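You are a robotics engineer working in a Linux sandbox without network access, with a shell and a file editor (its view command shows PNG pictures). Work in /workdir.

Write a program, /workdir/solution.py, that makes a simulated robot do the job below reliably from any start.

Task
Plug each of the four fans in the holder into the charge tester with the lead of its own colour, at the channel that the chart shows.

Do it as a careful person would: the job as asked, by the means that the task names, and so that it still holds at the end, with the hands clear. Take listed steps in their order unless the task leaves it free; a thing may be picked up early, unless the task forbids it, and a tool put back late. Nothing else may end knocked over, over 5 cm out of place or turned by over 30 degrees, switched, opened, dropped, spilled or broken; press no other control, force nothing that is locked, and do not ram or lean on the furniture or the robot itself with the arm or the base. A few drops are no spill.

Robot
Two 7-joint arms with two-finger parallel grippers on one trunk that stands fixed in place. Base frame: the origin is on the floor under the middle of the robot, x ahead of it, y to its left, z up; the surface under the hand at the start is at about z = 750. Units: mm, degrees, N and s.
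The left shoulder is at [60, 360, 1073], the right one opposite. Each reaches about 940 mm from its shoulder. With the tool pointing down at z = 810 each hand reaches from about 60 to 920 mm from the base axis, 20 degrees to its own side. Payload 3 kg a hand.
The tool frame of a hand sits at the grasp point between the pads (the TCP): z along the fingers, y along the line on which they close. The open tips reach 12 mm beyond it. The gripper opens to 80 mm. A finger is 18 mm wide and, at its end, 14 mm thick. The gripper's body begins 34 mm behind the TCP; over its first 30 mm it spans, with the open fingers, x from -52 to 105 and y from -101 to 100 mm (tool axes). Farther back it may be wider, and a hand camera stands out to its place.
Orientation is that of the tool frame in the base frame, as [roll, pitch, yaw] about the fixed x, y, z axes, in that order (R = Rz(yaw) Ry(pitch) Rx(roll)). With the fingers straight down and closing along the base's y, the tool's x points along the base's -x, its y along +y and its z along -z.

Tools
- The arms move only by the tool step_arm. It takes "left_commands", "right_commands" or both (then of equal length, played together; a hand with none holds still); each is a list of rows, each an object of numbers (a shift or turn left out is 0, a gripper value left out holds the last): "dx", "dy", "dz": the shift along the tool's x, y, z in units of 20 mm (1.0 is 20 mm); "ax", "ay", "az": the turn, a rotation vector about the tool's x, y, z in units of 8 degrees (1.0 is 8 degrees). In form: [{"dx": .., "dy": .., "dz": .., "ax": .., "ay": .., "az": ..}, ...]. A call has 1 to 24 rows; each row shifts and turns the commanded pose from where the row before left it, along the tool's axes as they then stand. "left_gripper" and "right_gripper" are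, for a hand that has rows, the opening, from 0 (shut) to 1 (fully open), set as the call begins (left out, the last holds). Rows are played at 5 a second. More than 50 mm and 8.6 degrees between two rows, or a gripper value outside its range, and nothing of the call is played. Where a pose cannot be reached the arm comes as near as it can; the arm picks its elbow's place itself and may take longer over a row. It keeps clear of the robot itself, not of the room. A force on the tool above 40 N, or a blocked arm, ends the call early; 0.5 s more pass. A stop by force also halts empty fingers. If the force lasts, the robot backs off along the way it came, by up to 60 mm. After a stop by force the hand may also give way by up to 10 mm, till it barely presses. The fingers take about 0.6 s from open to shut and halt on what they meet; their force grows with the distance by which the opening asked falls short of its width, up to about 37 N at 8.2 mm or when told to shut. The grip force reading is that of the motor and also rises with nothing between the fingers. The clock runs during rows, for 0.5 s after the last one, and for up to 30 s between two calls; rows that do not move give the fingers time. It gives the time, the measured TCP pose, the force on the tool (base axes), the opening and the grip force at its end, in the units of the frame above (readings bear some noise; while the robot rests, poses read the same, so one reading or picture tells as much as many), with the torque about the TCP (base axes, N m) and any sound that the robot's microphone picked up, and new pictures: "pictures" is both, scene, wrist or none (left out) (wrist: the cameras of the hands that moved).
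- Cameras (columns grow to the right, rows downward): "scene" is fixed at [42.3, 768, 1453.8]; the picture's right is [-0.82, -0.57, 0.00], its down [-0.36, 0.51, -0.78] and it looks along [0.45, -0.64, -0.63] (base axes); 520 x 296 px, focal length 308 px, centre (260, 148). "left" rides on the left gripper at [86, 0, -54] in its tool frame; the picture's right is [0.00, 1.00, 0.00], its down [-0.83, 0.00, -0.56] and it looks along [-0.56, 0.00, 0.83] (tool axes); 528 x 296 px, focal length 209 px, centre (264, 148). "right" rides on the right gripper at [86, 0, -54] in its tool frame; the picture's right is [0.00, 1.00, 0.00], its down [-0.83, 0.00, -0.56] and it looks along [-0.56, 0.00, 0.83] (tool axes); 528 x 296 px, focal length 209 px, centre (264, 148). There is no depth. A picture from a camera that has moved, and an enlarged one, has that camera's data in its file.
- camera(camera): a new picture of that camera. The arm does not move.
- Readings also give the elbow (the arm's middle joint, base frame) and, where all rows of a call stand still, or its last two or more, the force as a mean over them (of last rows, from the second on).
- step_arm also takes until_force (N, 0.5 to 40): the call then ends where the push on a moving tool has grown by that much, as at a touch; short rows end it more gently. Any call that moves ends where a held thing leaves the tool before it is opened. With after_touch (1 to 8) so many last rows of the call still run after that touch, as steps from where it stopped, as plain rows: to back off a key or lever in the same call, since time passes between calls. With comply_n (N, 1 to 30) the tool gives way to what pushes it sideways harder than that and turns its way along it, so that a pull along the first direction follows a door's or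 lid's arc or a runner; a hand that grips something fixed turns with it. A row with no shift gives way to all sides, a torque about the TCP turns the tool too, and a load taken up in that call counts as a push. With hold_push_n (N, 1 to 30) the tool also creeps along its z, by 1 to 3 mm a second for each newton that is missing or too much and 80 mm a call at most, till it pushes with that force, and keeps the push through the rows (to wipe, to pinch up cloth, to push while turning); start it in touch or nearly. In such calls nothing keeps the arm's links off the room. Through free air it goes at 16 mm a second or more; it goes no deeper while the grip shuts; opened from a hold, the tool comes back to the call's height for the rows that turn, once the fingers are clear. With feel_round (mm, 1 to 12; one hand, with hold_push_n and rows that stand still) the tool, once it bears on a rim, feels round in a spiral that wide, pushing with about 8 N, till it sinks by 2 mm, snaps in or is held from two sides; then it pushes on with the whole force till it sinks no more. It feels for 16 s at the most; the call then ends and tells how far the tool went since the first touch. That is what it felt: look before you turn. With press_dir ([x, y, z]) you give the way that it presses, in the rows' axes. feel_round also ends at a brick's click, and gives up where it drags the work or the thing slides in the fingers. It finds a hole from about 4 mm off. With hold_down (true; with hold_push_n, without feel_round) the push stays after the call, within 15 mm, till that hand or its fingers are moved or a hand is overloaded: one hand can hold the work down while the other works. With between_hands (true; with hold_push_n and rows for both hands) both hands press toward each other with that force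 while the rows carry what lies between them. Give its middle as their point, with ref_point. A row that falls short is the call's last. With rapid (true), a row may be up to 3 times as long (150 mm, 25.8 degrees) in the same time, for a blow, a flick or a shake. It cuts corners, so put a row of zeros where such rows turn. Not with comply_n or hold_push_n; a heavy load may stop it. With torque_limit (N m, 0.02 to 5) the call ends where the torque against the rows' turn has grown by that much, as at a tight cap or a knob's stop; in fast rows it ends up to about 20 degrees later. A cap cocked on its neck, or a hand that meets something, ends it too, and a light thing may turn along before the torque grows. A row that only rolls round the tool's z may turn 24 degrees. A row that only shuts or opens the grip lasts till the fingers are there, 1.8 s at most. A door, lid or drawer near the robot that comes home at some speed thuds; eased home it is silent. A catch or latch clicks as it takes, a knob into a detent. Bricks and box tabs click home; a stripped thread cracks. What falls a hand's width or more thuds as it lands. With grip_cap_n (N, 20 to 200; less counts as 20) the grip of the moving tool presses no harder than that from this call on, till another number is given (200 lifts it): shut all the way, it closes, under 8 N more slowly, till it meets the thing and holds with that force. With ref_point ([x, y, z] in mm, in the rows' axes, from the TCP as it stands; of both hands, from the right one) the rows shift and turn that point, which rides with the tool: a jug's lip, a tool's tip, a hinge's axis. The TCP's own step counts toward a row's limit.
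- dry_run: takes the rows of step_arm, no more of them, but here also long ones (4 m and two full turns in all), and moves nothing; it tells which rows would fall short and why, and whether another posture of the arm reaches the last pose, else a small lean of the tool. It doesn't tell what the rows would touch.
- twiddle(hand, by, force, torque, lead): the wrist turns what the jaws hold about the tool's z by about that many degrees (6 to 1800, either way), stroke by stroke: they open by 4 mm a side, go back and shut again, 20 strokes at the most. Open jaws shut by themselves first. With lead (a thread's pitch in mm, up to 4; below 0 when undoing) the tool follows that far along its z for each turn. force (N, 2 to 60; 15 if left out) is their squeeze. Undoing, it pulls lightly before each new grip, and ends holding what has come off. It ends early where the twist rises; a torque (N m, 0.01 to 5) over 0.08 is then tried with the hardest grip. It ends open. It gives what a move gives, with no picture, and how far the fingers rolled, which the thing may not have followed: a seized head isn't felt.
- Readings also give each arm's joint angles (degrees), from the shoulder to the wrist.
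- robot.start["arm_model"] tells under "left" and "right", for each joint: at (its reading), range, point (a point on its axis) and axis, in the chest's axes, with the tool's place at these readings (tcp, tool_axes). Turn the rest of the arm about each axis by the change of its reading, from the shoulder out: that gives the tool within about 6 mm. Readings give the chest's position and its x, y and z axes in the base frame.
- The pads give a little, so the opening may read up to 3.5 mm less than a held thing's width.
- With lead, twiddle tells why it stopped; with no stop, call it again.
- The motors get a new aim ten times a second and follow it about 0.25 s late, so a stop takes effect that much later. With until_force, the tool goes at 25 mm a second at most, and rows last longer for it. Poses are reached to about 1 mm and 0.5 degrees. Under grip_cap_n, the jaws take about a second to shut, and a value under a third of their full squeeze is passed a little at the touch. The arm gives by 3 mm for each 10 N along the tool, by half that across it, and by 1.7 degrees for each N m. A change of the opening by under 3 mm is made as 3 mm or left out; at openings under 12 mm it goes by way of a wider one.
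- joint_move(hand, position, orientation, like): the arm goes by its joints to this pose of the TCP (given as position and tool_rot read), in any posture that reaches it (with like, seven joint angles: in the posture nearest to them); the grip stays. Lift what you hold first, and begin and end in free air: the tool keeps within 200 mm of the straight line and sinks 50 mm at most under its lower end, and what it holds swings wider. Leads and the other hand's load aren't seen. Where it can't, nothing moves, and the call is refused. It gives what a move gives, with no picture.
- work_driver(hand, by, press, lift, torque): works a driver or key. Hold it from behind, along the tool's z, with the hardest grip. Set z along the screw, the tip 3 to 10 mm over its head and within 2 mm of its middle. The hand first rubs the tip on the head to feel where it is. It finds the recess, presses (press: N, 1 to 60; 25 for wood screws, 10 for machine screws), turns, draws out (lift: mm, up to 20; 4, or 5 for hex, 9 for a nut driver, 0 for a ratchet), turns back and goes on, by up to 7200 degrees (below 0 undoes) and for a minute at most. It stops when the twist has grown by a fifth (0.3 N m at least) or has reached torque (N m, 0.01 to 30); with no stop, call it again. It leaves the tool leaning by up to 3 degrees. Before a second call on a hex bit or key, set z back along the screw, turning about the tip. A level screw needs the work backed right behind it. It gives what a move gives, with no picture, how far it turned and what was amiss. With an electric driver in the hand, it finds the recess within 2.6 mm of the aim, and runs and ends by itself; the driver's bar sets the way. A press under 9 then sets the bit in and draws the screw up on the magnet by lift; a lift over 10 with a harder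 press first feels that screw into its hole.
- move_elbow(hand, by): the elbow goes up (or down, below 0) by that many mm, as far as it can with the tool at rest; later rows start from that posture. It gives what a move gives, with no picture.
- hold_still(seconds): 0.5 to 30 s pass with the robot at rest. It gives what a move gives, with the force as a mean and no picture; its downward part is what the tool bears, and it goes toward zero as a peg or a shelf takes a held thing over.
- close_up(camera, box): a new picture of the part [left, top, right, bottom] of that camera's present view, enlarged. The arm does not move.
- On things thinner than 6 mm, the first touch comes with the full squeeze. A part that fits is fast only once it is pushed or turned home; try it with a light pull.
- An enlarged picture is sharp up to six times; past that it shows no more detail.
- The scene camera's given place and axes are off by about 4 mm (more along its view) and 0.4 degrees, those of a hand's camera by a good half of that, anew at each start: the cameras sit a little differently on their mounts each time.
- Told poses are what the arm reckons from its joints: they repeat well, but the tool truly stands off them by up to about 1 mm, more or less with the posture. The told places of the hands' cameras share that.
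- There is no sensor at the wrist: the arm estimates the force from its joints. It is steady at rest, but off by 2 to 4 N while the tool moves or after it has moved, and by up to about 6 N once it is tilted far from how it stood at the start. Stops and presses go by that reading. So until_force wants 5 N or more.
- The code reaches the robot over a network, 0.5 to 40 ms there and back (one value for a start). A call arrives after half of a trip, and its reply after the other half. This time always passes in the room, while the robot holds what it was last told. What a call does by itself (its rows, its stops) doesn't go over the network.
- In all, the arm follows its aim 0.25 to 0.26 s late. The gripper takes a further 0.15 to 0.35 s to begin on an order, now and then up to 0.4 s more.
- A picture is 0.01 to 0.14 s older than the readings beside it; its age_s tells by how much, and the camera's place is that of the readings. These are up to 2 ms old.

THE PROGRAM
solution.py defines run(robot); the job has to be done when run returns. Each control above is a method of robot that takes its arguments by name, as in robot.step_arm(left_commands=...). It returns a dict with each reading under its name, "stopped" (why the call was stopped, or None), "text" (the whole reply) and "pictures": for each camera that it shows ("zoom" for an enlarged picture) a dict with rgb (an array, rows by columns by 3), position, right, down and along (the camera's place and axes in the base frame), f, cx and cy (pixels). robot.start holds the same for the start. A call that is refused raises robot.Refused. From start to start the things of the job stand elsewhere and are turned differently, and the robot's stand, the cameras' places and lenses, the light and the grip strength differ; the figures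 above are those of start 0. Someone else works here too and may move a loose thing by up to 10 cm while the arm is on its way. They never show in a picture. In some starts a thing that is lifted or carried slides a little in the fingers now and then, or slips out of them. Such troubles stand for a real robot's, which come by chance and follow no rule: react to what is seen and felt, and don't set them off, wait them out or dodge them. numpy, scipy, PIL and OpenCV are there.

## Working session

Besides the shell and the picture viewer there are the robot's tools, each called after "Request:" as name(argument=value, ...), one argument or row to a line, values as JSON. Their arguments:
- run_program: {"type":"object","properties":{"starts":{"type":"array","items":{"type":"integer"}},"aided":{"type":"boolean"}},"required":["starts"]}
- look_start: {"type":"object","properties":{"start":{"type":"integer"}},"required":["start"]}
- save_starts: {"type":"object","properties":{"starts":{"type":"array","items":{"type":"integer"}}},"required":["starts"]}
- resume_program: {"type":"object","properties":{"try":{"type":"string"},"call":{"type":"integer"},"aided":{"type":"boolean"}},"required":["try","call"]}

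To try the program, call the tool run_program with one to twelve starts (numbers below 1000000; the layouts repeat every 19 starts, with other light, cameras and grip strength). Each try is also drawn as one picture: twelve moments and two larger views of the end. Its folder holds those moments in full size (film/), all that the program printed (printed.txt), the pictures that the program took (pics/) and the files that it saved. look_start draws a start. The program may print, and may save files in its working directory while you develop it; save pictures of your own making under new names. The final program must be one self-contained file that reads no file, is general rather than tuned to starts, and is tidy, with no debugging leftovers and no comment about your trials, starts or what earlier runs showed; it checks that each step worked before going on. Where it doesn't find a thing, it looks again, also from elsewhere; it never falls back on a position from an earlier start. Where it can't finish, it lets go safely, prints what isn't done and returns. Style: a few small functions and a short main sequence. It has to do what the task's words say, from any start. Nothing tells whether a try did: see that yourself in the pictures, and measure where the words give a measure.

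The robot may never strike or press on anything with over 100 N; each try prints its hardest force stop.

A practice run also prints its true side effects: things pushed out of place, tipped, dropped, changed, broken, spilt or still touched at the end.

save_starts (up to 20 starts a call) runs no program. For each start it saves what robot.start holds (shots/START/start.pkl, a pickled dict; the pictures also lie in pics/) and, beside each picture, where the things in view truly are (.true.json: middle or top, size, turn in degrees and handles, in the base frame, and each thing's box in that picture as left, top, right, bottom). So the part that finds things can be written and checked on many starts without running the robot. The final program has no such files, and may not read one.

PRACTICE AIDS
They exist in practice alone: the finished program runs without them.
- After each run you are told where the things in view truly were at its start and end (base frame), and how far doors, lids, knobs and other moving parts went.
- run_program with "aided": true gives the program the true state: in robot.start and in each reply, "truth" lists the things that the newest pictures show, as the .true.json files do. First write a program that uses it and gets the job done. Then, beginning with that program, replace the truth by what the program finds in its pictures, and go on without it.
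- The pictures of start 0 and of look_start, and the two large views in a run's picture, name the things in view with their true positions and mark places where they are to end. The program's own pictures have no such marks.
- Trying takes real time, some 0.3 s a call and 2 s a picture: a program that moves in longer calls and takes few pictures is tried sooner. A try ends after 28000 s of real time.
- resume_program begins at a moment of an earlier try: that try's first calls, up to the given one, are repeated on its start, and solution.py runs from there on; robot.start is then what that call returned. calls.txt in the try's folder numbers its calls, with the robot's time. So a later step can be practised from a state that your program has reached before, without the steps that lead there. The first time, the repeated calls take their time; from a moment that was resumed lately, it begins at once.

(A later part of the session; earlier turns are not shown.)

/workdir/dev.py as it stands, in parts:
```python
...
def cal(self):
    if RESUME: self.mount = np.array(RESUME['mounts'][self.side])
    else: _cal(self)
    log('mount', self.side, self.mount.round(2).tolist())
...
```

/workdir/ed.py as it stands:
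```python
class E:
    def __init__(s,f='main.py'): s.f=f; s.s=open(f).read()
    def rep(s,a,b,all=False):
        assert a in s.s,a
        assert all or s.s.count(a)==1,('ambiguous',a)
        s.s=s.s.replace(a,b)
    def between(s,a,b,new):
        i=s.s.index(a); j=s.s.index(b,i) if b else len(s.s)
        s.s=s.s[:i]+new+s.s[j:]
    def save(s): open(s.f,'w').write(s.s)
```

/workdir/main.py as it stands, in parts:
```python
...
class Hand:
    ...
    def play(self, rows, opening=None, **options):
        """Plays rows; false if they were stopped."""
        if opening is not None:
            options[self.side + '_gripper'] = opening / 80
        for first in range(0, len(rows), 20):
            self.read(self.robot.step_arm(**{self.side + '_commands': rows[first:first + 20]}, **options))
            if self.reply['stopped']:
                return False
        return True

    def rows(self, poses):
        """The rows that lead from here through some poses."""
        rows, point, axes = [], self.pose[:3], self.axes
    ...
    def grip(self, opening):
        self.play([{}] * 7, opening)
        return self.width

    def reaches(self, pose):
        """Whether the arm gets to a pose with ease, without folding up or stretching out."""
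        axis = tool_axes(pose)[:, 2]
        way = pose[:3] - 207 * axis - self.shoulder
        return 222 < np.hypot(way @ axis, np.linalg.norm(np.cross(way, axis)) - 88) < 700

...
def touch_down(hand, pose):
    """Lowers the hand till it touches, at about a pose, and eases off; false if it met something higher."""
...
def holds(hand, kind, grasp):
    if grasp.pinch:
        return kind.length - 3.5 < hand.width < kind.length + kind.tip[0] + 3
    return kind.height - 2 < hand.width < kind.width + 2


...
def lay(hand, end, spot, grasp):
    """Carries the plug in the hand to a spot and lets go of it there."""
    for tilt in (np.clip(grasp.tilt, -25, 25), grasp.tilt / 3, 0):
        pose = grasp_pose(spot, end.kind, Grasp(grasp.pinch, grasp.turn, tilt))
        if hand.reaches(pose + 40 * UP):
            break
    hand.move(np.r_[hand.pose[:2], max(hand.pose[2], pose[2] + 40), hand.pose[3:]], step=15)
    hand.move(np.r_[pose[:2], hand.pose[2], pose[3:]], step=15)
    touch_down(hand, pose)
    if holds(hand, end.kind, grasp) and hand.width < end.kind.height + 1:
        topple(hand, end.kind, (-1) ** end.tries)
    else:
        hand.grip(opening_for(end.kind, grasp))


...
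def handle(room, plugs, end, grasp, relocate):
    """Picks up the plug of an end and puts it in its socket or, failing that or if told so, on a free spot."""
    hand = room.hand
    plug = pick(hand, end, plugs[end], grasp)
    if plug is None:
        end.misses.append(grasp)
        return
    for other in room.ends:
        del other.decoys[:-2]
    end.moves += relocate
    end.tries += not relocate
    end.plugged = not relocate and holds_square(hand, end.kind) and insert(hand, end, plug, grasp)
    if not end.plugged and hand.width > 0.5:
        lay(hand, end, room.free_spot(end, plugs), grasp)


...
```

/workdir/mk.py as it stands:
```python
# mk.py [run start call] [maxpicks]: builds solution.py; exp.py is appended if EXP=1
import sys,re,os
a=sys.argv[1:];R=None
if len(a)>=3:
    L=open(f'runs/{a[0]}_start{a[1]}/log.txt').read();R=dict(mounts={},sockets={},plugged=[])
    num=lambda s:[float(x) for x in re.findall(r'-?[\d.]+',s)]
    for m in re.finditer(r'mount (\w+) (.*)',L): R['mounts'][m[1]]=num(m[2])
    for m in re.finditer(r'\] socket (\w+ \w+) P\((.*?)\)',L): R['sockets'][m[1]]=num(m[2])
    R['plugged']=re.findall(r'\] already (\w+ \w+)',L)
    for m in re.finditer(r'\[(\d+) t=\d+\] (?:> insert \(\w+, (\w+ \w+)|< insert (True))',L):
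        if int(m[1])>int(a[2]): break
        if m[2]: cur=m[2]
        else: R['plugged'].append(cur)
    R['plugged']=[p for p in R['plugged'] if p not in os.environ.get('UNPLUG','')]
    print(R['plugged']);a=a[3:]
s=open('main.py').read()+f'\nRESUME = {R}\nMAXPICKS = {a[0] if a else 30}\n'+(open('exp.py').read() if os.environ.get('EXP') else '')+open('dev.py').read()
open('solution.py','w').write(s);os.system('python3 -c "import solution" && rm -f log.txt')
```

Request:
run_program(
  starts=[3011,3012,3013,3014,3015,3016,3017,3018,3019,3020],
)

```text
start 3011: the program ran to its end; ended at 790 s after 416 calls; force stops 1, the hardest at 40 N; side effects: none; picture: runs/035_start3011/film.png
truly, at the start (base frame, mm): white lead middle [452.0, 151.0, 752.0]; small white plug middle [480.0, 413.0, 754.0], turned -5.0 degrees; wide white plug middle [424.0, -114.0, 754.0], turned 174.0 degrees; pink lead middle [276.0, 10.0, 752.0]; wide pink plug middle [291.0, -258.0, 754.0], turned -177.0 degrees; purple lead middle [475.0, 38.0, 752.0]; small purple plug middle [488.0, 302.0, 754.0], turned -4.0 degrees; wide purple plug middle [465.0, -230.0, 754.0], turned 179.0 degrees; black lead middle [365.0, 26.0, 752.0]; wide black plug middle [362.0, -241.0, 754.0], turned 180.0 degrees; pink test fan middle [598.0, 264.0, 804.0], turned -180.0 degrees; purple test fan middle [598.0, 188.0, 804.0], turned -180.0 degrees; white test fan middle [598.0, 340.0, 804.0], turned -180.0 degrees; black test fan middle [598.0, 112.0, 804.0], turned -180.0 degrees; wiring chart middle [812.0, 64.0, 883.0], turned -90.0 degrees; red tape gun middle [459.0, 574.0, 779.0], turned 10.0 degrees
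truly, at the end (base frame, mm): white lead middle [421.0, 134.0, 767.0]; small white plug middle [501.0, 341.0, 796.0], turned -90.0 degrees; wide white plug middle [501.0, -73.0, 796.0], turned -90.0 degrees; pink lead middle [432.0, 43.0, 789.0]; small pink plug middle [502.0, 264.0, 796.0], turned -89.0 degrees; wide pink plug middle [501.0, -181.0, 797.0], turned -90.0 degrees; purple lead middle [374.0, 72.0, 767.0]; small purple plug middle [502.0, 188.0, 796.0], turned -90.0 degrees; wide purple plug middle [501.0, -19.0, 797.0], turned -90.0 degrees; black lead middle [373.0, -1.0, 769.0]; small black plug middle [502.0, 112.0, 796.0], turned -90.0 degrees; wide black plug middle [501.0, -127.0, 797.0], turned -90.0 degrees; red tape gun middle [459.0, 574.0, 779.0], turned 10.0 degrees; white test fan middle [598.0, 340.0, 804.0], turned 180.0 degrees; pink test fan middle [598.0, 264.0, 804.0], turned -180.0 degrees; shipping label middle [680.0, 720.0, 825.0], turned -90.0 degrees

start 3012: the program ran to its end; ended at 1649 s after 875 calls; force stops 2, the hardest at 40 N; side effects: none; picture: runs/035_start3012/film.png
truly, at the start (base frame, mm): white lead middle [444.0, 72.0, 752.0]; wide white plug middle [423.0, -191.0, 754.0], turned 173.0 degrees; pink lead middle [327.0, 4.0, 752.0]; small pink plug middle [319.0, 268.0, 754.0], turned 2.0 degrees; wide pink plug middle [334.0, -263.0, 754.0], turned -178.0 degrees; purple lead middle [446.0, -3.0, 754.0]; wide purple plug middle [445.0, -267.0, 754.0], turned 179.0 degrees; black lead middle [452.0, 56.0, 756.0]; wide black plug middle [484.0, -206.0, 754.0], turned -175.0 degrees; pink test fan middle [598.0, 214.0, 804.0], turned -180.0 degrees; purple test fan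 middle [598.0, 138.0, 804.0], turned -180.0 degrees; white test fan middle [598.0, 290.0, 804.0], turned -180.0 degrees; black test fan middle [598.0, 62.0, 804.0], turned -180.0 degrees; wiring chart middle [810.0, -23.0, 883.0], turned -91.0 degrees
truly, at the end (base frame, mm): white lead middle [431.0, 77.0, 767.0]; small white plug middle [502.0, 290.0, 796.0], turned -90.0 degrees; wide white plug middle [501.0, -123.0, 797.0], turned -90.0 degrees; pink lead middle [428.0, -6.0, 776.0]; small pink plug middle [502.0, 213.0, 796.0], turned -89.0 degrees; wide pink plug middle [501.0, -231.0, 797.0], turned -90.0 degrees; purple lead middle [431.0, -20.0, 776.0]; small purple plug middle [502.0, 138.0, 796.0], turned -90.0 degrees; wide purple plug middle [501.0, -69.0, 797.0], turned -90.0 degrees; black lead middle [441.0, -46.0, 769.0]; small black plug middle [502.0, 62.0, 796.0], turned -90.0 degrees; wide black plug middle [497.0, -77.0, 758.0], turned 0.0 degrees; red tape gun middle [459.0, 524.0, 779.0], turned 10.0 degrees; white test fan middle [598.0, 290.0, 804.0], turned -180.0 degrees; shipping label middle [680.0, 670.0, 825.0], turned -90.0 degrees; pink test fan middle [598.0, 214.0, 804.0], turned -180.0 degrees
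Not done: the wide black plug is not in its socket.

start 3013: the program ran to its end; ended at 861 s after 424 calls; force stops 0; side effects: none; picture: runs/035_start3013/film.png
truly, at the start (base frame, mm): white lead middle [524.0, 8.0, 753.0]; small white plug middle [499.0, 271.0, 754.0], turned 3.0 degrees; wide white plug middle [547.0, -259.0, 754.0], turned -175.0 degrees; pink lead middle [403.0, 27.0, 752.0]; wide pink plug middle [399.0, -241.0, 754.0], turned 179.0 degrees; purple lead middle [564.0, 122.0, 752.0]; small purple plug middle [565.0, 386.0, 754.0], turned 0.0 degrees; wide purple plug middle [562.0, -146.0, 754.0], turned 180.0 degrees; black lead middle [499.0, 106.0, 752.0]; small black plug middle [528.0, 367.0, 754.0], turned -3.0 degrees; wide black plug middle [470.0, -159.0, 754.0], turned 174.0 degrees; pink test fan middle [698.0, 264.0, 804.0], turned -180.0 degrees; white test fan middle [698.0, 340.0, 804.0], turned -180.0 degrees; purple test fan middle [698.0, 188.0, 804.0], turned -180.0 degrees; black test fan middle [698.0, 112.0, 804.0], turned -180.0 degrees; red tape gun middle [559.0, 574.0, 779.0], turned 10.0 degrees
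truly, at the end (base frame, mm): white lead middle [522.0, 131.0, 767.0]; small white plug middle [602.0, 340.0, 796.0], turned -90.0 degrees; wide white plug middle [601.0, -73.0, 797.0], turned -90.0 degrees; pink lead middle [529.0, 43.0, 774.0]; small pink plug middle [602.0, 264.0, 796.0], turned -89.0 degrees; wide pink plug middle [601.0, -181.0, 797.0], turned -90.0 degrees; purple lead middle [539.0, 76.0, 771.0]; small purple plug middle [602.0, 189.0, 796.0], turned -90.0 degrees; wide purple plug middle [600.0, -19.0, 797.0], turned -90.0 degrees; black lead middle [495.0, 25.0, 768.0]; small black plug middle [602.0, 112.0, 796.0], turned -90.0 degrees; wide black plug middle [601.0, -127.0, 797.0], turned -90.0 degrees; red tape gun middle [559.0, 574.0, 779.0], turned 10.0 degrees; white test fan middle [698.0, 340.0, 804.0], turned -180.0 degrees; pink test fan middle [698.0, 264.0, 804.0], turned -180.0 degrees

start 3014: the program ran to its end; ended at 844 s after 426 calls; force stops 1, the hardest at 40 N; side effects: none; picture: runs/035_start3014/film.png
truly, at the start (base frame, mm): white lead middle [469.0, 156.0, 752.0]; small white plug middle [504.0, 416.0, 754.0], turned -9.0 degrees; wide white plug middle [427.0, -105.0, 754.0], turned 176.0 degrees; pink lead middle [366.0, 33.0, 752.0]; small pink plug middle [321.0, 292.0, 754.0], turned 10.0 degrees; wide pink plug middle [409.0, -230.0, 754.0], turned -171.0 degrees; purple lead middle [448.0, 28.0, 752.0]; small purple plug middle [435.0, 291.0, 754.0], turned 3.0 degrees; wide purple plug middle [469.0, -239.0, 754.0], turned -176.0 degrees; black lead middle [403.0, 139.0, 752.0]; small black plug middle [429.0, 401.0, 754.0], turned -6.0 degrees; wide black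 plug middle [348.0, -120.0, 754.0], turned 160.0 degrees; pink test fan middle [598.0, 264.0, 804.0], turned -180.0 degrees; purple test fan middle [598.0, 188.0, 804.0], turned -180.0 degrees; white test fan middle [598.0, 340.0, 804.0], turned -180.0 degrees; black test fan middle [598.0, 112.0, 804.0], turned -180.0 degrees
truly, at the end (base frame, mm): white lead middle [424.0, 135.0, 767.0]; small white plug middle [502.0, 340.0, 796.0], turned -90.0 degrees; wide white plug middle [501.0, -73.0, 797.0], turned -90.0 degrees; pink lead middle [435.0, 44.0, 777.0]; small pink plug middle [502.0, 264.0, 796.0], turned -90.0 degrees; wide pink plug middle [501.0, -181.0, 797.0], turned -90.0 degrees; purple lead middle [427.0, 16.0, 770.0]; small purple plug middle [502.0, 188.0, 796.0], turned -90.0 degrees; wide purple plug middle [501.0, -19.0, 797.0], turned -90.0 degrees; black lead middle [373.0, -5.0, 769.0]; small black plug middle [502.0, 111.0, 796.0], turned -90.0 degrees; wide black plug middle [501.0, -127.0, 797.0], turned -90.0 degrees; red tape gun middle [459.0, 574.0, 779.0], turned 10.0 degrees; white test fan middle [598.0, 340.0, 804.0], turned -180.0 degrees; pink test fan middle [598.0, 264.0, 804.0], turned -180.0 degrees; shipping label middle [680.0, 720.0, 825.0], turned -90.0 degrees

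start 3015: the program ran to its end; ended at 794 s after 401 calls; force stops 0; side effects: none; picture: runs/035_start3015/film.png
truly, at the start (base frame, mm): white lead middle [462.0, 52.0, 752.0]; wide white plug middle [455.0, -214.0, 754.0], turned 179.0 degrees; pink lead middle [359.0, -36.0, 752.0]; wide pink plug middle [348.0, -303.0, 754.0], turned 178.0 degrees; purple lead middle [517.0, 68.0, 753.0]; small purple plug middle [531.0, 330.0, 754.0], turned -4.0 degrees; wide purple plug middle [482.0, -195.0, 755.0], turned 164.0 degrees; black lead middle [468.0, -14.0, 752.0]; wide black plug middle [532.0, -269.0, 754.0], turned -169.0 degrees; white test fan middle [648.0, 290.0, 804.0], turned -180.0 degrees; pink test fan middle [648.0, 214.0, 804.0], turned -180.0 degrees; purple test fan middle [648.0, 138.0, 804.0], turned -180.0 degrees; black test fan middle [648.0, 62.0, 804.0], turned -180.0 degrees; red tape gun middle [509.0, 524.0, 779.0], turned 10.0 degrees; wiring chart middle [869.0, 10.0, 883.0], turned -90.0 degrees
truly, at the end (base frame, mm): white lead middle [473.0, 82.0, 767.0]; small white plug middle [552.0, 290.0, 796.0], turned -90.0 degrees; wide white plug middle [551.0, -123.0, 797.0], turned -90.0 degrees; pink lead middle [479.0, -10.0, 781.0]; small pink plug middle [552.0, 213.0, 796.0], turned -89.0 degrees; wide pink plug middle [551.0, -231.0, 797.0], turned -90.0 degrees; purple lead middle [447.0, 7.0, 773.0]; small purple plug middle [552.0, 137.0, 796.0], turned -90.0 degrees; wide purple plug middle [550.0, -69.0, 797.0], turned -90.0 degrees; black lead middle [449.0, -66.0, 769.0]; small black plug middle [552.0, 62.0, 796.0], turned -90.0 degrees; wide black plug middle [551.0, -177.0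, 797.0], turned -90.0 degrees; red tape gun middle [509.0, 524.0, 779.0], turned 10.0 degrees; white test fan middle [648.0, 290.0, 804.0], turned -180.0 degrees; shipping label middle [730.0, 670.0, 825.0], turned -90.0 degrees; pink test fan middle [648.0, 214.0, 804.0], turned -180.0 degrees
truly, parts that move: brown carton right top flap turns from 90 (shut) to 0 (open) degrees: -0 at the start, -0 to -0 on the way, -0 at the end

start 3016: the program ran to its end; ended at 914 s after 487 calls; force stops 1, the hardest at 40 N; side effects: none; picture: runs/035_start3016/film.png
truly, at the start (base frame, mm): white lead middle [431.0, 223.0, 752.0]; small white plug middle [448.0, 487.0, 754.0], turned -14.0 degrees; wide white plug middle [417.0, -44.0, 754.0], turned 176.0 degrees; pink lead middle [291.0, 108.0, 752.0]; wide pink plug middle [279.0, -160.0, 754.0], turned 178.0 degrees; purple lead middle [464.0, 161.0, 752.0]; small purple plug middle [456.0, 422.0, 754.0], turned 5.0 degrees; wide purple plug middle [466.0, -106.0, 754.0], turned -179.0 degrees; black lead middle [417.0, 261.0, 753.0]; small black plug middle [485.0, 514.0, 754.0], turned -13.0 degrees; wide black plug middle [364.0, 0.0, 754.0], turned 166.0 degrees; white test fan middle [598.0, 440.0, 804.0], turned -180.0 degrees; pink test fan middle [598.0, 364.0, 804.0], turned -180.0 degrees; purple test fan middle [598.0, 288.0, 804.0], turned -180.0 degrees; red tape gun middle [459.0, 674.0, 779.0], turned 10.0 degrees; black test fan middle [598.0, 212.0, 804.0], turned -180.0 degrees
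truly, at the end (base frame, mm): white lead middle [421.0, 233.0, 767.0]; small white plug middle [502.0, 440.0, 796.0], turned -90.0 degrees; wide white plug middle [501.0, 27.0, 797.0], turned -90.0 degrees; pink lead middle [432.0, 143.0, 788.0]; small pink plug middle [502.0, 363.0, 796.0], turned -90.0 degrees; wide pink plug middle [501.0, -81.0, 797.0], turned -90.0 degrees; purple lead middle [374.0, 205.0, 768.0]; small purple plug middle [502.0, 288.0, 796.0], turned -90.0 degrees; wide purple plug middle [501.0, 81.0, 797.0], turned -90.0 degrees; black lead middle [443.0, 147.0, 769.0]; small black plug middle [502.0, 212.0, 797.0], turned -90.0 degrees; wide black plug middle [501.0, -27.0, 797.0], turned 90.0 degrees; white test fan middle [598.0, 440.0, 804.0], turned -180.0 degrees; pink test fan middle [598.0, 364.0, 804.0], turned -180.0 degrees; red tape gun middle [459.0, 674.0, 779.0], turned 10.0 degrees; purple test fan middle [598.0, 288.0, 804.0], turned -180.0 degrees

start 3017: the program ran to its end; ended at 820 s after 414 calls; force stops 0; side effects: none; picture: runs/035_start3017/film.png
truly, at the start (base frame, mm): white lead middle [411.0, 132.0, 752.0]; small white plug middle [407.0, 396.0, 754.0], turned 1.0 degrees; wide white plug middle [415.0, -135.0, 754.0], turned -179.0 degrees; pink lead middle [296.0, 111.0, 752.0]; wide pink plug middle [269.0, -155.0, 754.0], turned 174.0 degrees; purple lead middle [472.0, 22.0, 752.0]; small purple plug middle [459.0, 286.0, 754.0], turned 3.0 degrees; wide purple plug middle [486.0, -245.0, 754.0], turned -177.0 degrees; black lead middle [354.0, 54.0, 752.0]; wide black plug middle [320.0, -212.0, 754.0], turned 173.0 degrees; white test fan middle [598.0, 340.0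, 804.0], turned -180.0 degrees; pink test fan middle [598.0, 264.0, 804.0], turned -180.0 degrees; purple test fan middle [598.0, 188.0, 804.0], turned -180.0 degrees; black test fan middle [598.0, 112.0, 804.0], turned -180.0 degrees; red tape gun middle [459.0, 574.0, 779.0], turned 10.0 degrees
truly, at the end (base frame, mm): white lead middle [422.0, 134.0, 768.0]; small white plug middle [502.0, 341.0, 796.0], turned -90.0 degrees; wide white plug middle [500.0, -73.0, 797.0], turned -90.0 degrees; pink lead middle [429.0, 41.0, 783.0]; small pink plug middle [502.0, 263.0, 796.0], turned -90.0 degrees; wide pink plug middle [501.0, -181.0, 797.0], turned -90.0 degrees; purple lead middle [374.0, 65.0, 766.0]; small purple plug middle [502.0, 188.0, 796.0], turned -90.0 degrees; wide purple plug middle [500.0, -19.0, 797.0], turned -90.0 degrees; black lead middle [399.0, -14.0, 773.0]; small black plug middle [502.0, 112.0, 796.0], turned -90.0 degrees; wide black plug middle [500.0, -127.0, 797.0], turned -90.0 degrees; red tape gun middle [459.0, 574.0, 779.0], turned 10.0 degrees; white test fan middle [598.0, 340.0, 804.0], turned 180.0 degrees; pink test fan middle [598.0, 264.0, 804.0], turned -180.0 degrees; shipping label middle [680.0, 720.0, 825.0], turned -90.0 degrees

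start 3018: the program ran to its end; ended at 889 s after 465 calls; force stops 1, the hardest at 40 N; side effects: none; picture: runs/035_start3018/film.png
truly, at the start (base frame, mm): white lead middle [402.0, -31.0, 753.0]; wide white plug middle [368.0, -296.0, 754.0], turned 174.0 degrees; pink lead middle [310.0, 50.0, 752.0]; wide pink plug middle [287.0, -217.0, 754.0], turned 175.0 degrees; purple lead middle [422.0, 31.0, 754.0]; wide purple plug middle [433.0, -233.0, 754.0], turned -179.0 degrees; black lead middle [399.0, 80.0, 752.0]; wide black plug middle [359.0, -182.0, 754.0], turned 165.0 degrees; pink test fan middle [598.0, 214.0, 804.0], turned -180.0 degrees; purple test fan middle [598.0, 138.0, 804.0], turned -180.0 degrees; white test fan middle [598.0, 290.0, 804.0], turned -180.0 degrees; black test fan middle [598.0, 62.0, 804.0], turned -180.0 degrees; wiring chart middle [818.0, -66.0, 883.0], turned -91.0 degrees
truly, at the end (base frame, mm): white lead middle [422.0, 83.0, 770.0]; small white plug middle [502.0, 290.0, 796.0], turned -90.0 degrees; wide white plug middle [501.0, -123.0, 797.0], turned -90.0 degrees; pink lead middle [427.0, -5.0, 781.0]; small pink plug middle [502.0, 214.0, 796.0], turned -90.0 degrees; wide pink plug middle [501.0, -231.0, 797.0], turned -90.0 degrees; purple lead middle [397.0, 53.0, 771.0]; small purple plug middle [502.0, 138.0, 797.0], turned -90.0 degrees; wide purple plug middle [501.0, -69.0, 797.0], turned -90.0 degrees; black lead middle [424.0, -29.0, 776.0]; small black plug middle [502.0, 62.0, 797.0], turned -90.0 degrees; wide black plug middle [501.0, -177.0, 797.0], turned -90.0 degrees; red tape gun middle [459.0, 524.0, 779.0], turned 10.0 degrees; white test fan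 middle [598.0, 290.0, 804.0], turned -180.0 degrees; shipping label middle [680.0, 670.0, 825.0], turned -90.0 degrees; pink test fan middle [598.0, 214.0, 804.0], turned -180.0 degrees

start 3019: the program ran to its end; ended at 805 s after 412 calls; force stops 0; side effects: none; picture: runs/035_start3019/film.png
truly, at the start (base frame, mm): white lead middle [431.0, 63.0, 752.0]; wide white plug middle [422.0, -204.0, 754.0], turned 178.0 degrees; pink lead middle [315.0, 118.0, 752.0]; wide pink plug middle [330.0, -148.0, 754.0], turned -171.0 degrees; purple lead middle [470.0, 149.0, 752.0]; wide purple plug middle [477.0, -118.0, 754.0], turned -179.0 degrees; black lead middle [334.0, 61.0, 752.0]; wide black plug middle [303.0, -204.0, 754.0], turned 174.0 degrees; white test fan middle [598.0, 390.0, 804.0], turned -180.0 degrees; pink test fan middle [598.0, 314.0, 804.0], turned -180.0 degrees; purple test fan middle [598.0, 238.0, 804.0], turned -180.0 degrees; wiring chart middle [821.0, 119.0, 883.0], turned -89.0 degrees; black test fan middle [598.0, 162.0, 804.0], turned -180.0 degrees; red tape gun middle [459.0, 624.0, 779.0], turned 10.0 degrees
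truly, at the end (base frame, mm): white lead middle [421.0, 184.0, 769.0]; small white plug middle [502.0, 390.0, 796.0], turned -90.0 degrees; wide white plug middle [500.0, -23.0, 797.0], turned -90.0 degrees; pink lead middle [431.0, 91.0, 784.0]; small pink plug middle [501.0, 314.0, 796.0], turned -89.0 degrees; wide pink plug middle [501.0, -131.0, 797.0], turned -90.0 degrees; purple lead middle [372.0, 150.0, 766.0]; small purple plug middle [502.0, 238.0, 796.0], turned -90.0 degrees; wide purple plug middle [500.0, 31.0, 796.0], turned -90.0 degrees; black lead middle [403.0, 22.0, 773.0]; small black plug middle [502.0, 162.0, 796.0], turned -90.0 degrees; wide black plug middle [501.0, -77.0, 797.0], turned -90.0 degrees; white test fan middle [598.0, 390.0, 804.0], turned -180.0 degrees; red tape gun middle [459.0, 624.0, 779.0], turned 10.0 degrees; pink test fan middle [598.0, 314.0, 804.0], turned -180.0 degrees; purple test fan middle [598.0, 238.0, 804.0], turned -180.0 degrees

start 3020: the program ran to its end; ended at 844 s after 422 calls; force stops 0; side effects: none; picture: runs/035_start3020/film.png
truly, at the start (base frame, mm): white lead middle [368.0, 3.0, 752.0]; wide white plug middle [410.0, -261.0, 754.0], turned -171.0 degrees; pink lead middle [428.0, 22.0, 753.0]; wide pink plug middle [452.0, -242.0, 754.0], turned -176.0 degrees; purple lead middle [509.0, 92.0, 752.0]; small purple plug middle [526.0, 356.0, 754.0], turned -4.0 degrees; wide purple plug middle [491.0, -175.0, 754.0], turned 176.0 degrees; black lead middle [413.0, 71.0, 752.0]; wide black plug middle [418.0, -192.0, 754.0], turned -179.0 degrees; white test fan middle [648.0, 340.0, 804.0], turned -180.0 degrees; pink test fan middle [648.0, 264.0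, 804.0], turned -180.0 degrees; purple test fan middle [648.0, 188.0, 804.0], turned -180.0 degrees; black test fan middle [648.0, 112.0, 804.0], turned -180.0 degrees; wiring chart middle [870.0, 41.0, 883.0], turned -90.0 degrees; red tape gun middle [509.0, 574.0, 779.0], turned 10.0 degrees
truly, at the end (base frame, mm): white lead middle [476.0, 124.0, 779.0]; small white plug middle [552.0, 340.0, 796.0], turned -90.0 degrees; wide white plug middle [551.0, -73.0, 796.0], turned -90.0 degrees; pink lead middle [487.0, 45.0, 777.0]; small pink plug middle [552.0, 264.0, 796.0], turned -89.0 degrees; wide pink plug middle [551.0, -181.0, 797.0], turned -90.0 degrees; purple lead middle [423.0, 99.0, 765.0]; small purple plug middle [552.0, 188.0, 796.0], turned -90.0 degrees; wide purple plug middle [551.0, -19.0, 797.0], turned -90.0 degrees; black lead middle [440.0, 13.0, 768.0]; small black plug middle [552.0, 111.0, 796.0], turned -90.0 degrees; wide black plug middle [551.0, -127.0, 797.0], turned -90.0 degrees; red tape gun middle [509.0, 574.0, 779.0], turned 10.0 degrees; white test fan middle [648.0, 340.0, 804.0], turned -180.0 degrees; pink test fan middle [648.0, 264.0, 804.0], turned -180.0 degrees; shipping label middle [730.0, 720.0, 825.0], turned -90.0 degrees
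```

View /workdir/runs/035_start3012/film.png

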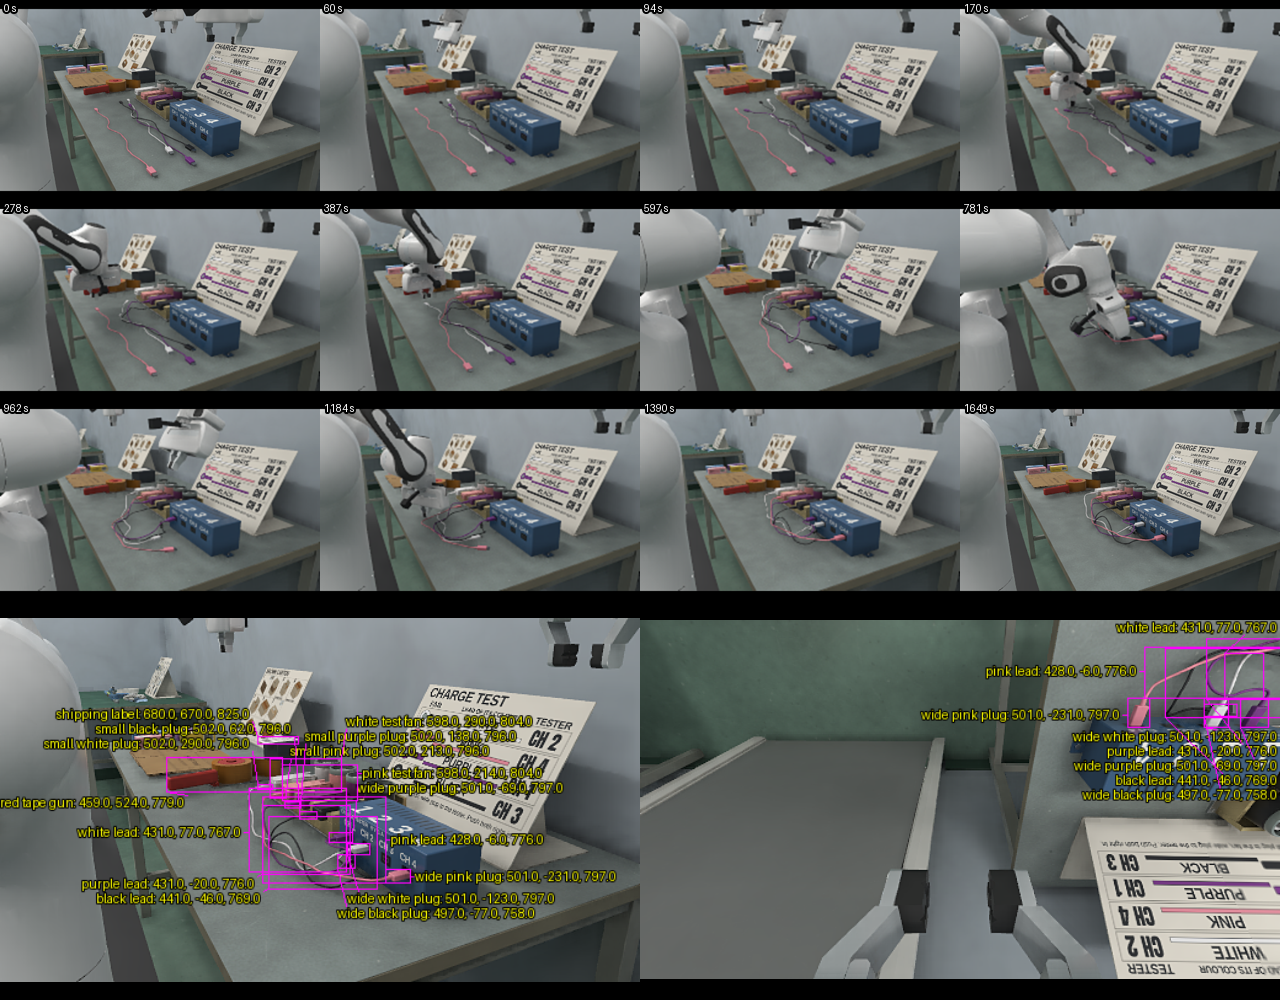

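```bash
cd /workdir; ls runs/035_start3012/pics | tr '\n' ' ' | cut -c1-3500; echo; python3 - <<'EOF'
L=[l.split() for l in open('/workdir/runs/035_start3012/calls.txt')]
m=dict(step_arm='s',joint_move='\nJ',camera='C',close_up='z',dry_run='d')
print(''.join((f"\n{l[0]}@{float(l[1]):.0f} J" if l[3]=='joint_move' else m.get(l[3],l[3])) for l in L if len(l)>3))
EOF
```

```text
000_left.json 000_left.png 000_right.json 000_right.png 000_scene.json 000_scene.png 002_zoom.json 002_zoom.png 005_zoom.json 005_zoom.png 008_right.json 008_right.png 011_zoom.json 011_zoom.png 014_zoom.json 014_zoom.png 018_zoom.json 018_zoom.png 021_zoom.json 021_zoom.png 024_zoom.json 024_zoom.png 027_zoom.json 027_zoom.png 031_left.json 031_left.png 033_zoom.json 033_zoom.png 037_zoom.json 037_zoom.png 039_zoom.json 039_zoom.png 042_zoom.json 042_zoom.png 045_zoom.json 045_zoom.png 049_left.json 049_left.png 050_zoom.json 050_zoom.png 054_zoom.json 054_zoom.png 079_left.json 079_left.png 080_zoom.json 080_zoom.png 084_zoom.json 084_zoom.png 106_left.json 106_left.png 107_zoom.json 107_zoom.png 111_zoom.json 111_zoom.png 141_left.json 141_left.png 142_zoom.json 142_zoom.png 146_zoom.json 146_zoom.png 173_left.json 173_left.png 174_zoom.json 174_zoom.png 178_zoom.json 178_zoom.png 207_left.json 207_left.png 208_zoom.json 208_zoom.png 212_zoom.json 212_zoom.png 230_left.json 230_left.png 231_zoom.json 231_zoom.png 234_zoom.json 234_zoom.png 262_right.json 262_right.png 263_zoom.json 263_zoom.png 280_right.json 280_right.png 281_zoom.json 281_zoom.png 294_right.json 294_right.png 295_zoom.json 295_zoom.png 298_zoom.json 298_zoom.png 319_right.json 319_right.png 320_zoom.json 320_zoom.png 323_zoom.json 323_zoom.png 348_right.json 348_right.png 349_zoom.json 349_zoom.png 352_zoom.json 352_zoom.png 371_right.json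 371_right.png 372_zoom.json 372_zoom.png 375_zoom.json 375_zoom.png 401_right.json 401_right.png 402_zoom.json 402_zoom.png 406_zoom.json 406_zoom.png 429_right.json 429_right.png 430_zoom.json 430_zoom.png 433_right.json 433_right.png 434_zoom.json 434_zoom.png 451_right.json 451_right.png 452_zoom.json 452_zoom.png 455_right.json 455_right.png 456_zoom.json 456_zoom.png 460_right.json 460_right.png 461_zoom.json 461_zoom.png 465_right.json 465_right.png 466_zoom.json 466_zoom.png 469_zoom.json 469_zoom.png 486_right.json 486_right.png 487_zoom.json 487_zoom.png 491_right.json 491_right.png 492_zoom.json 492_zoom.png 496_right.json 496_right.png 497_zoom.json 497_zoom.png 502_right.json 502_right.png 503_zoom.json 503_zoom.png 519_right.json 519_right.png 520_zoom.json 520_zoom.png 523_right.json 523_right.png 524_zoom.json 524_zoom.png 529_right.json 529_right.png 530_zoom.json 530_zoom.png 534_right.json 534_right.png 535_zoom.json 535_zoom.png 547_right.json 547_right.png 548_zoom.json 548_zoom.png 552_right.json 552_right.png 553_zoom.json 553_zoom.png 557_right.json 557_right.png 558_zoom.json 558_zoom.png 562_right.json 562_right.png 563_zoom.json 563_zoom.png 580_right.json 580_right.png 581_zoom.json 581_zoom.png 584_right.json 584_right.png 585_zoom.json 585_zoom.png 589_right.json 589_right.png 590_zoom.json 590_zoom.png 594_right.json 594_right.png 595_zoom.json 595_zoom.png 655_left.json 655_left.png 656_zoom.json 656_zoom.png 671_left.json 671_left.png 672_zoom.json 672_zoom.png 687_left.json 687_left.png 688_zoom.json 688_zoom.png 704_left.json 704_left.png 705_zoom.json 705_zoom.png 708_zoom.json 708_zoom.png 731_right.json 731_right.png 732_zoom.json 732_zoom.png 735_zoom.json 735_zoom.png 760_right.json 760_right.png 761_zoom.json 761_zoom.png 764_zoom.json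 764_zoom.png 787_right.json 787_right.png 788_zoom.json 788_zoom.png 792_right.json 792_right.png 793_zoom.json 793_zoom.png 797_right.json 797_right.png 798_zoom.json 798_zoom.png 802_right.json 802_right.png 803_zoom.json 803_zoom.png 865_right.json 865_rig

szsz
5@8 JsC
8@12 Jzsszsszsszsszsz
24@28 JsC
27@34 Jzsszszsszszs
40@45 JsCzdszsssssssssssssss
62@93 JssCzdszssssssssssssss
84@139 JssCzdszsssssssssssssssssssss
113@208 JssCzdszsssssssssssssssssssss
142@269 JsCzdszssssssssssssssssssssss
171@341 JssCzdszssssssssssssss
193@376 JsCzdszssssssssssssssssssss
220@427 J
221@431 JssCzdsssssssssss
238@470 JssCzdsssssss
251@493 JssCzdszsssssssssssssss
274@534 JssCzdszssssssssssssssssssss
302@596 JsCzdszsssssssssssssss
324@632 JsCzdszsssssssssssssssssssss
352@692 JssCzdszsssssssssssssssssss
379@749 JsCz
383@754 JsCzdsssssssssss
399@785 JssCz
404@792 JsCz
408@798 JssCz
413@805 JssCzdszssssssssssss
433@842 JssCz
438@849 JssCz
443@858 JssCz
448@865 JssCzdsssssssssss
465@895 JssCz
470@903 JsCz
474@909 JssCz
479@916 JssCzdsssssss
492@934 JssCz
497@940 JssCz
502@948 JssCz
507@955 JssCzdsssssssssss
524@984 JssCz
529@991 JsCz
533@997 JssCz
538@1004 JssCz
543@1013 J
544@1016 Jssssssssssssssssssss
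565@1058 J
566@1062 Jssssssssssssssssssssssssssss
595@1119 J
596@1123 JssCzdssssssssss
612@1157 JssCzdssssssssss
628@1190 JsCzdsssssssssss
644@1222 JssCzdszssssssssssssssssss
670@1267 J
671@1270 JsCzdszssssssssssssssssssss
698@1317 JssCzdszsssssssssssssssssss
725@1363 JssCz
730@1369 JssCz
735@1376 JssCz
740@1382 JssCz
745@1390 J
746@1394 Jssssssssssssssssssssss
769@1441 J
770@1445 Jsssssssssssssssssssssssssssss
800@1505 J
801@1506 J
802@1509 JsCz
806@1514 JssCz
811@1521 JssCz
816@1527 JsCz
820@1534 J
821@1538 Jssssssssssssssssssssss
844@1584 J
845@1588 Jsssssssssssssssssssssssssssss
875@1649 J
```

```bash
cd /workdir; cat > mos.py <<'EOF'
import sys,cv2,numpy as np
d=sys.argv[1];cols=int(sys.argv[2]);ims=[]
for n in sys.argv[3:]:
    import glob
    f=glob.glob(f'{d}/pics/{int(n):03d}_*.png')[0];im=cv2.imread(f);im=cv2.resize(im,(528,296));im=np.ascontiguousarray(im[::-1,::-1])
    cv2.putText(im,n,(5,20),0,0.7,(0,255,255),2);ims.append(im)
while len(ims)%cols: ims.append(ims[0]*0)
cv2.imwrite('tmp/s.png',np.vstack([np.hstack(ims[i:i+cols]) for i in range(0,len(ims),cols)]))
EOF
python3 mos.py runs/035_start3012 3 263 281 295 320 349 372 402 430 434 452 466 487
```

```text
(no output)
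```

View /workdir/tmp/s.png

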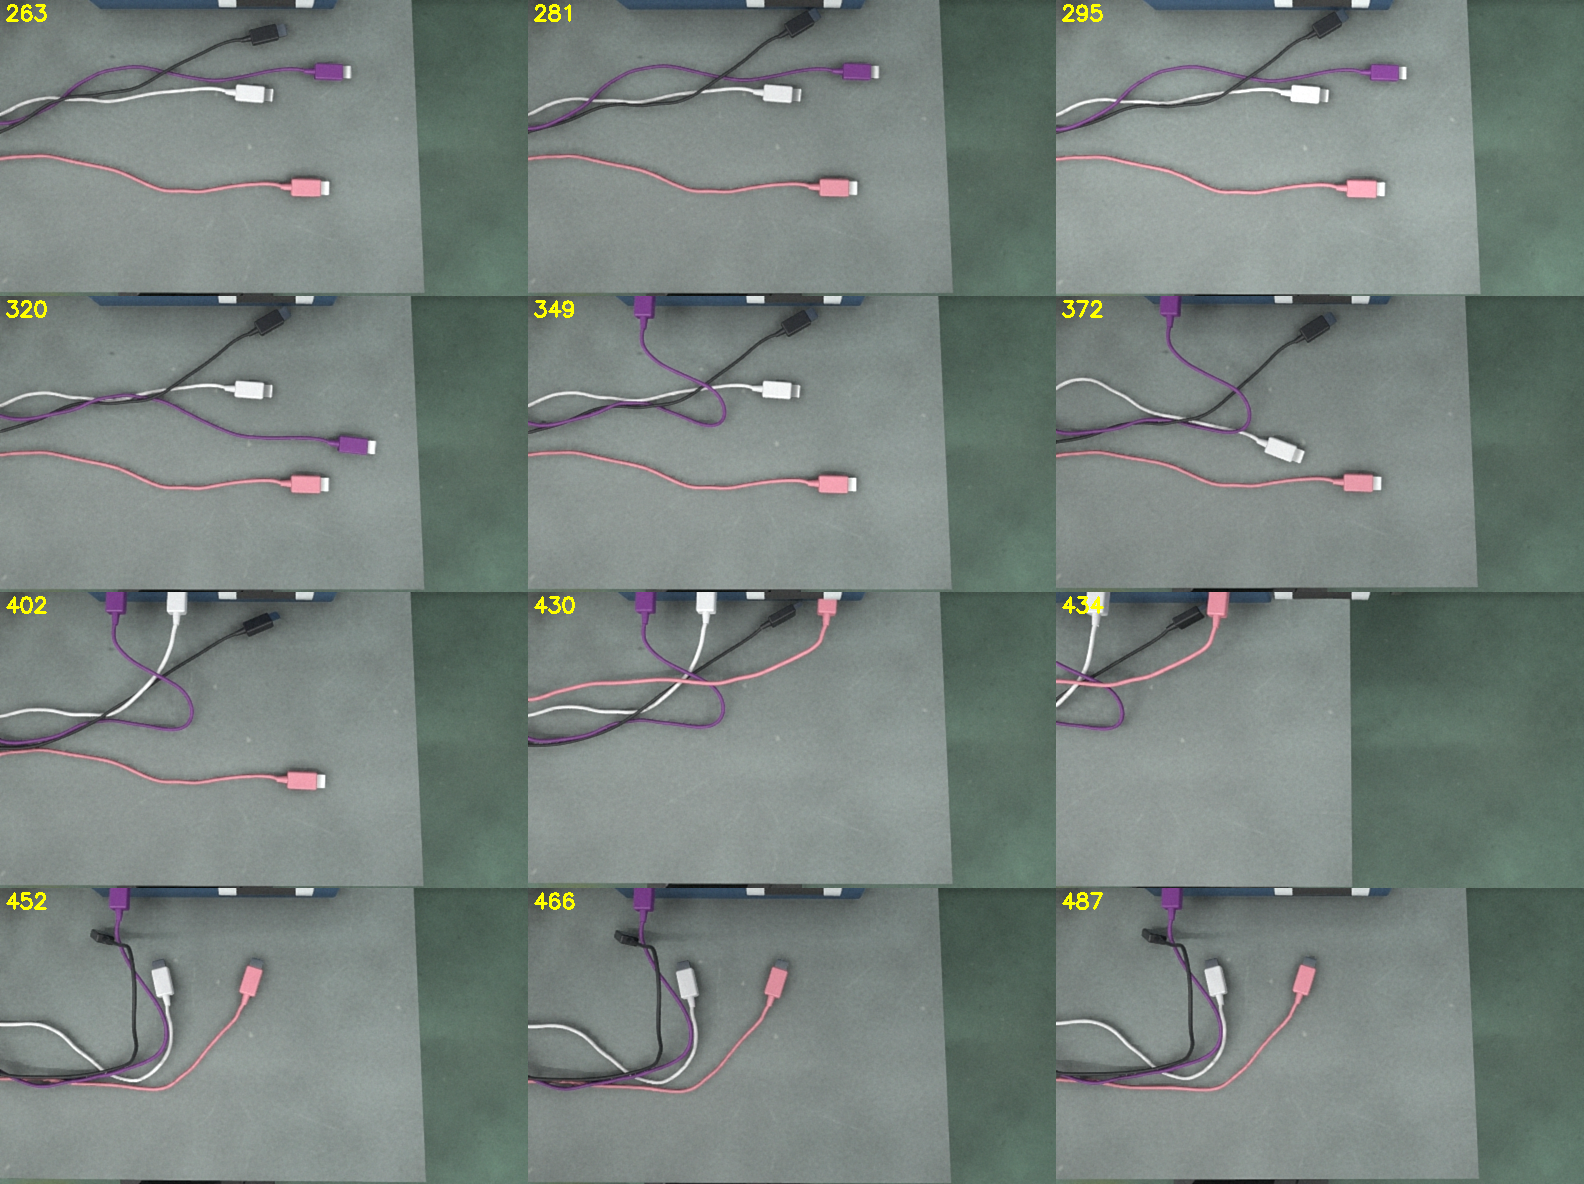

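```bash
cd /workdir; python3 - <<'EOF'
from ed import E
e=E()
e.rep('''            if self.reply['stopped']:
                return False
        return True
''','''            if self.reply['stopped']:
                if 'left the tool' in self.reply['stopped']:
                    print(f'A plug slipped out of the {self.side} hand.')
                return False
        return True
''')
e.rep('''step=15)
    touch_down(hand, pose)
    if holds(''','''step=15)
    if not hand.empty():
        touch_down(hand, pose)
    if holds(''')
e.rep("    if not end.plugged and hand.width > 0.5:\n","    if not end.plugged and not hand.empty():\n")
e.rep('''        return self.width

    def reaches''','''        return self.width

    def empty(self):
        """Whether the shut fingers hold nothing, not even a cable."""
        return self.width < 0.5

    def reaches''')
e.save()
m=E('mk.py')
m.rep("s=open('main.py')","""if os.environ.get('SOCK'):
    X0,yw=map(float,os.environ['SOCK'].split(','));R=dict(mounts=None,sockets={},plugged=[])
    for i,c in enumerate(('white','pink','purple','black')):
        R['sockets']['small '+c]=[X0,yw-76*i,796.5,0];R['sockets']['wide '+c]=[X0,yw-305-54*dict(white=2,pink=4,purple=1,black=3)[c],796.5,0]
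    R['plugged']=[k for k in R['sockets'] if any(p in k for p in os.environ.get('PLUGGED','small').split(','))];print(R['plugged'])
s=open('main.py')""")
m.save()
d=E('dev.py')
d.rep("    if RESUME: self.mount","    if RESUME and RESUME['mounts']: self.mount")
d.save()
EOF
diff main.py main_v9.py; SOCK=510,290 python3 mk.py 1; sed -n 218,224p runs/035_start3012/calls.txt
```

```text
189,190d188
<                 if 'left the tool' in self.reply['stopped']:
<                     print(f'A plug slipped out of the {self.side} hand.')
240,243d237
<     def empty(self):
<         """Whether the shut fingers hold nothing, not even a cable."""
<         return self.width < 0.5
< 
926,927c920
<     if not hand.empty():
<         touch_down(hand, pose)
---
>     touch_down(hand, pose)
1023c1016
<     if not end.plugged and not hand.empty():
---
>     if not end.plugged and hand.width > 0.5:
['small white', 'small pink', 'small purple', 'small black']
218 422.1 s step_arm
219 423.2 s step_arm
220 427.2 s joint_move
221 430.8 s joint_move
222 432.4 s step_arm
223 433.5 s step_arm
224 433.5 s camera
```

Request:
resume_program(
  try="035_start3012",
  call=220,
  aided=true,
)

```text
start 3012: the program ran to its end; ended at 559 s after 67 calls; force stops 1, the hardest at 40 N; side effects: none; picture: runs/036_start3012/film.png
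truly, at the start (base frame, mm): white lead middle [444.0, 72.0, 752.0]; wide white plug middle [423.0, -191.0, 754.0], turned 173.0 degrees; pink lead middle [327.0, 4.0, 752.0]; small pink plug middle [319.0, 268.0, 754.0], turned 2.0 degrees; wide pink plug middle [334.0, -263.0, 754.0], turned -178.0 degrees; purple lead middle [446.0, -3.0, 754.0]; wide purple plug middle [445.0, -267.0, 754.0], turned 179.0 degrees; black lead middle [452.0, 56.0, 756.0]; wide black plug middle [484.0, -206.0, 754.0], turned -175.0 degrees; pink test fan middle [598.0, 214.0, 804.0], turned -180.0 degrees; purple test fan middle [598.0, 138.0, 804.0], turned -180.0 degrees; white test fan middle [598.0, 290.0, 804.0], turned -180.0 degrees; black test fan middle [598.0, 62.0, 804.0], turned -180.0 degrees; wiring chart middle [810.0, -23.0, 883.0], turned -91.0 degrees
truly, at the end (base frame, mm): white lead middle [418.0, 76.0, 761.0]; small white plug middle [499.0, 289.0, 796.0], turned -85.0 degrees; wide white plug middle [423.0, -189.0, 754.0], turned 176.0 degrees; pink lead middle [370.0, 21.0, 762.0]; small pink plug middle [502.0, 214.0, 796.0], turned -90.0 degrees; wide pink plug middle [333.0, -241.0, 754.0], turned 178.0 degrees; purple lead middle [417.0, 7.0, 762.0]; small purple plug middle [502.0, 139.0, 797.0], turned -91.0 degrees; wide purple plug middle [297.0, -159.0, 755.0], turned 122.0 degrees; black lead middle [366.0, 32.0, 765.0]; small black plug middle [502.0, 62.0, 797.0], turned -90.0 degrees; wide black plug middle [396.0, -130.0, 754.0], turned -111.0 degrees; red tape gun middle [459.0, 524.0, 779.0], turned 10.0 degrees; white test fan middle [597.0, 290.0, 804.0], turned -180.0 degrees; black test fan middle [598.0, 62.0, 804.0], turned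 180.0 degrees; shipping label middle [680.0, 670.0, 825.0], turned -90.0 degrees
truly, parts that move: brown carton right bottom flap turns from 90 (shut) to 0 (open) degrees: -0 at the start, -0 to -0 on the way, -0 at the end
dev abort
```

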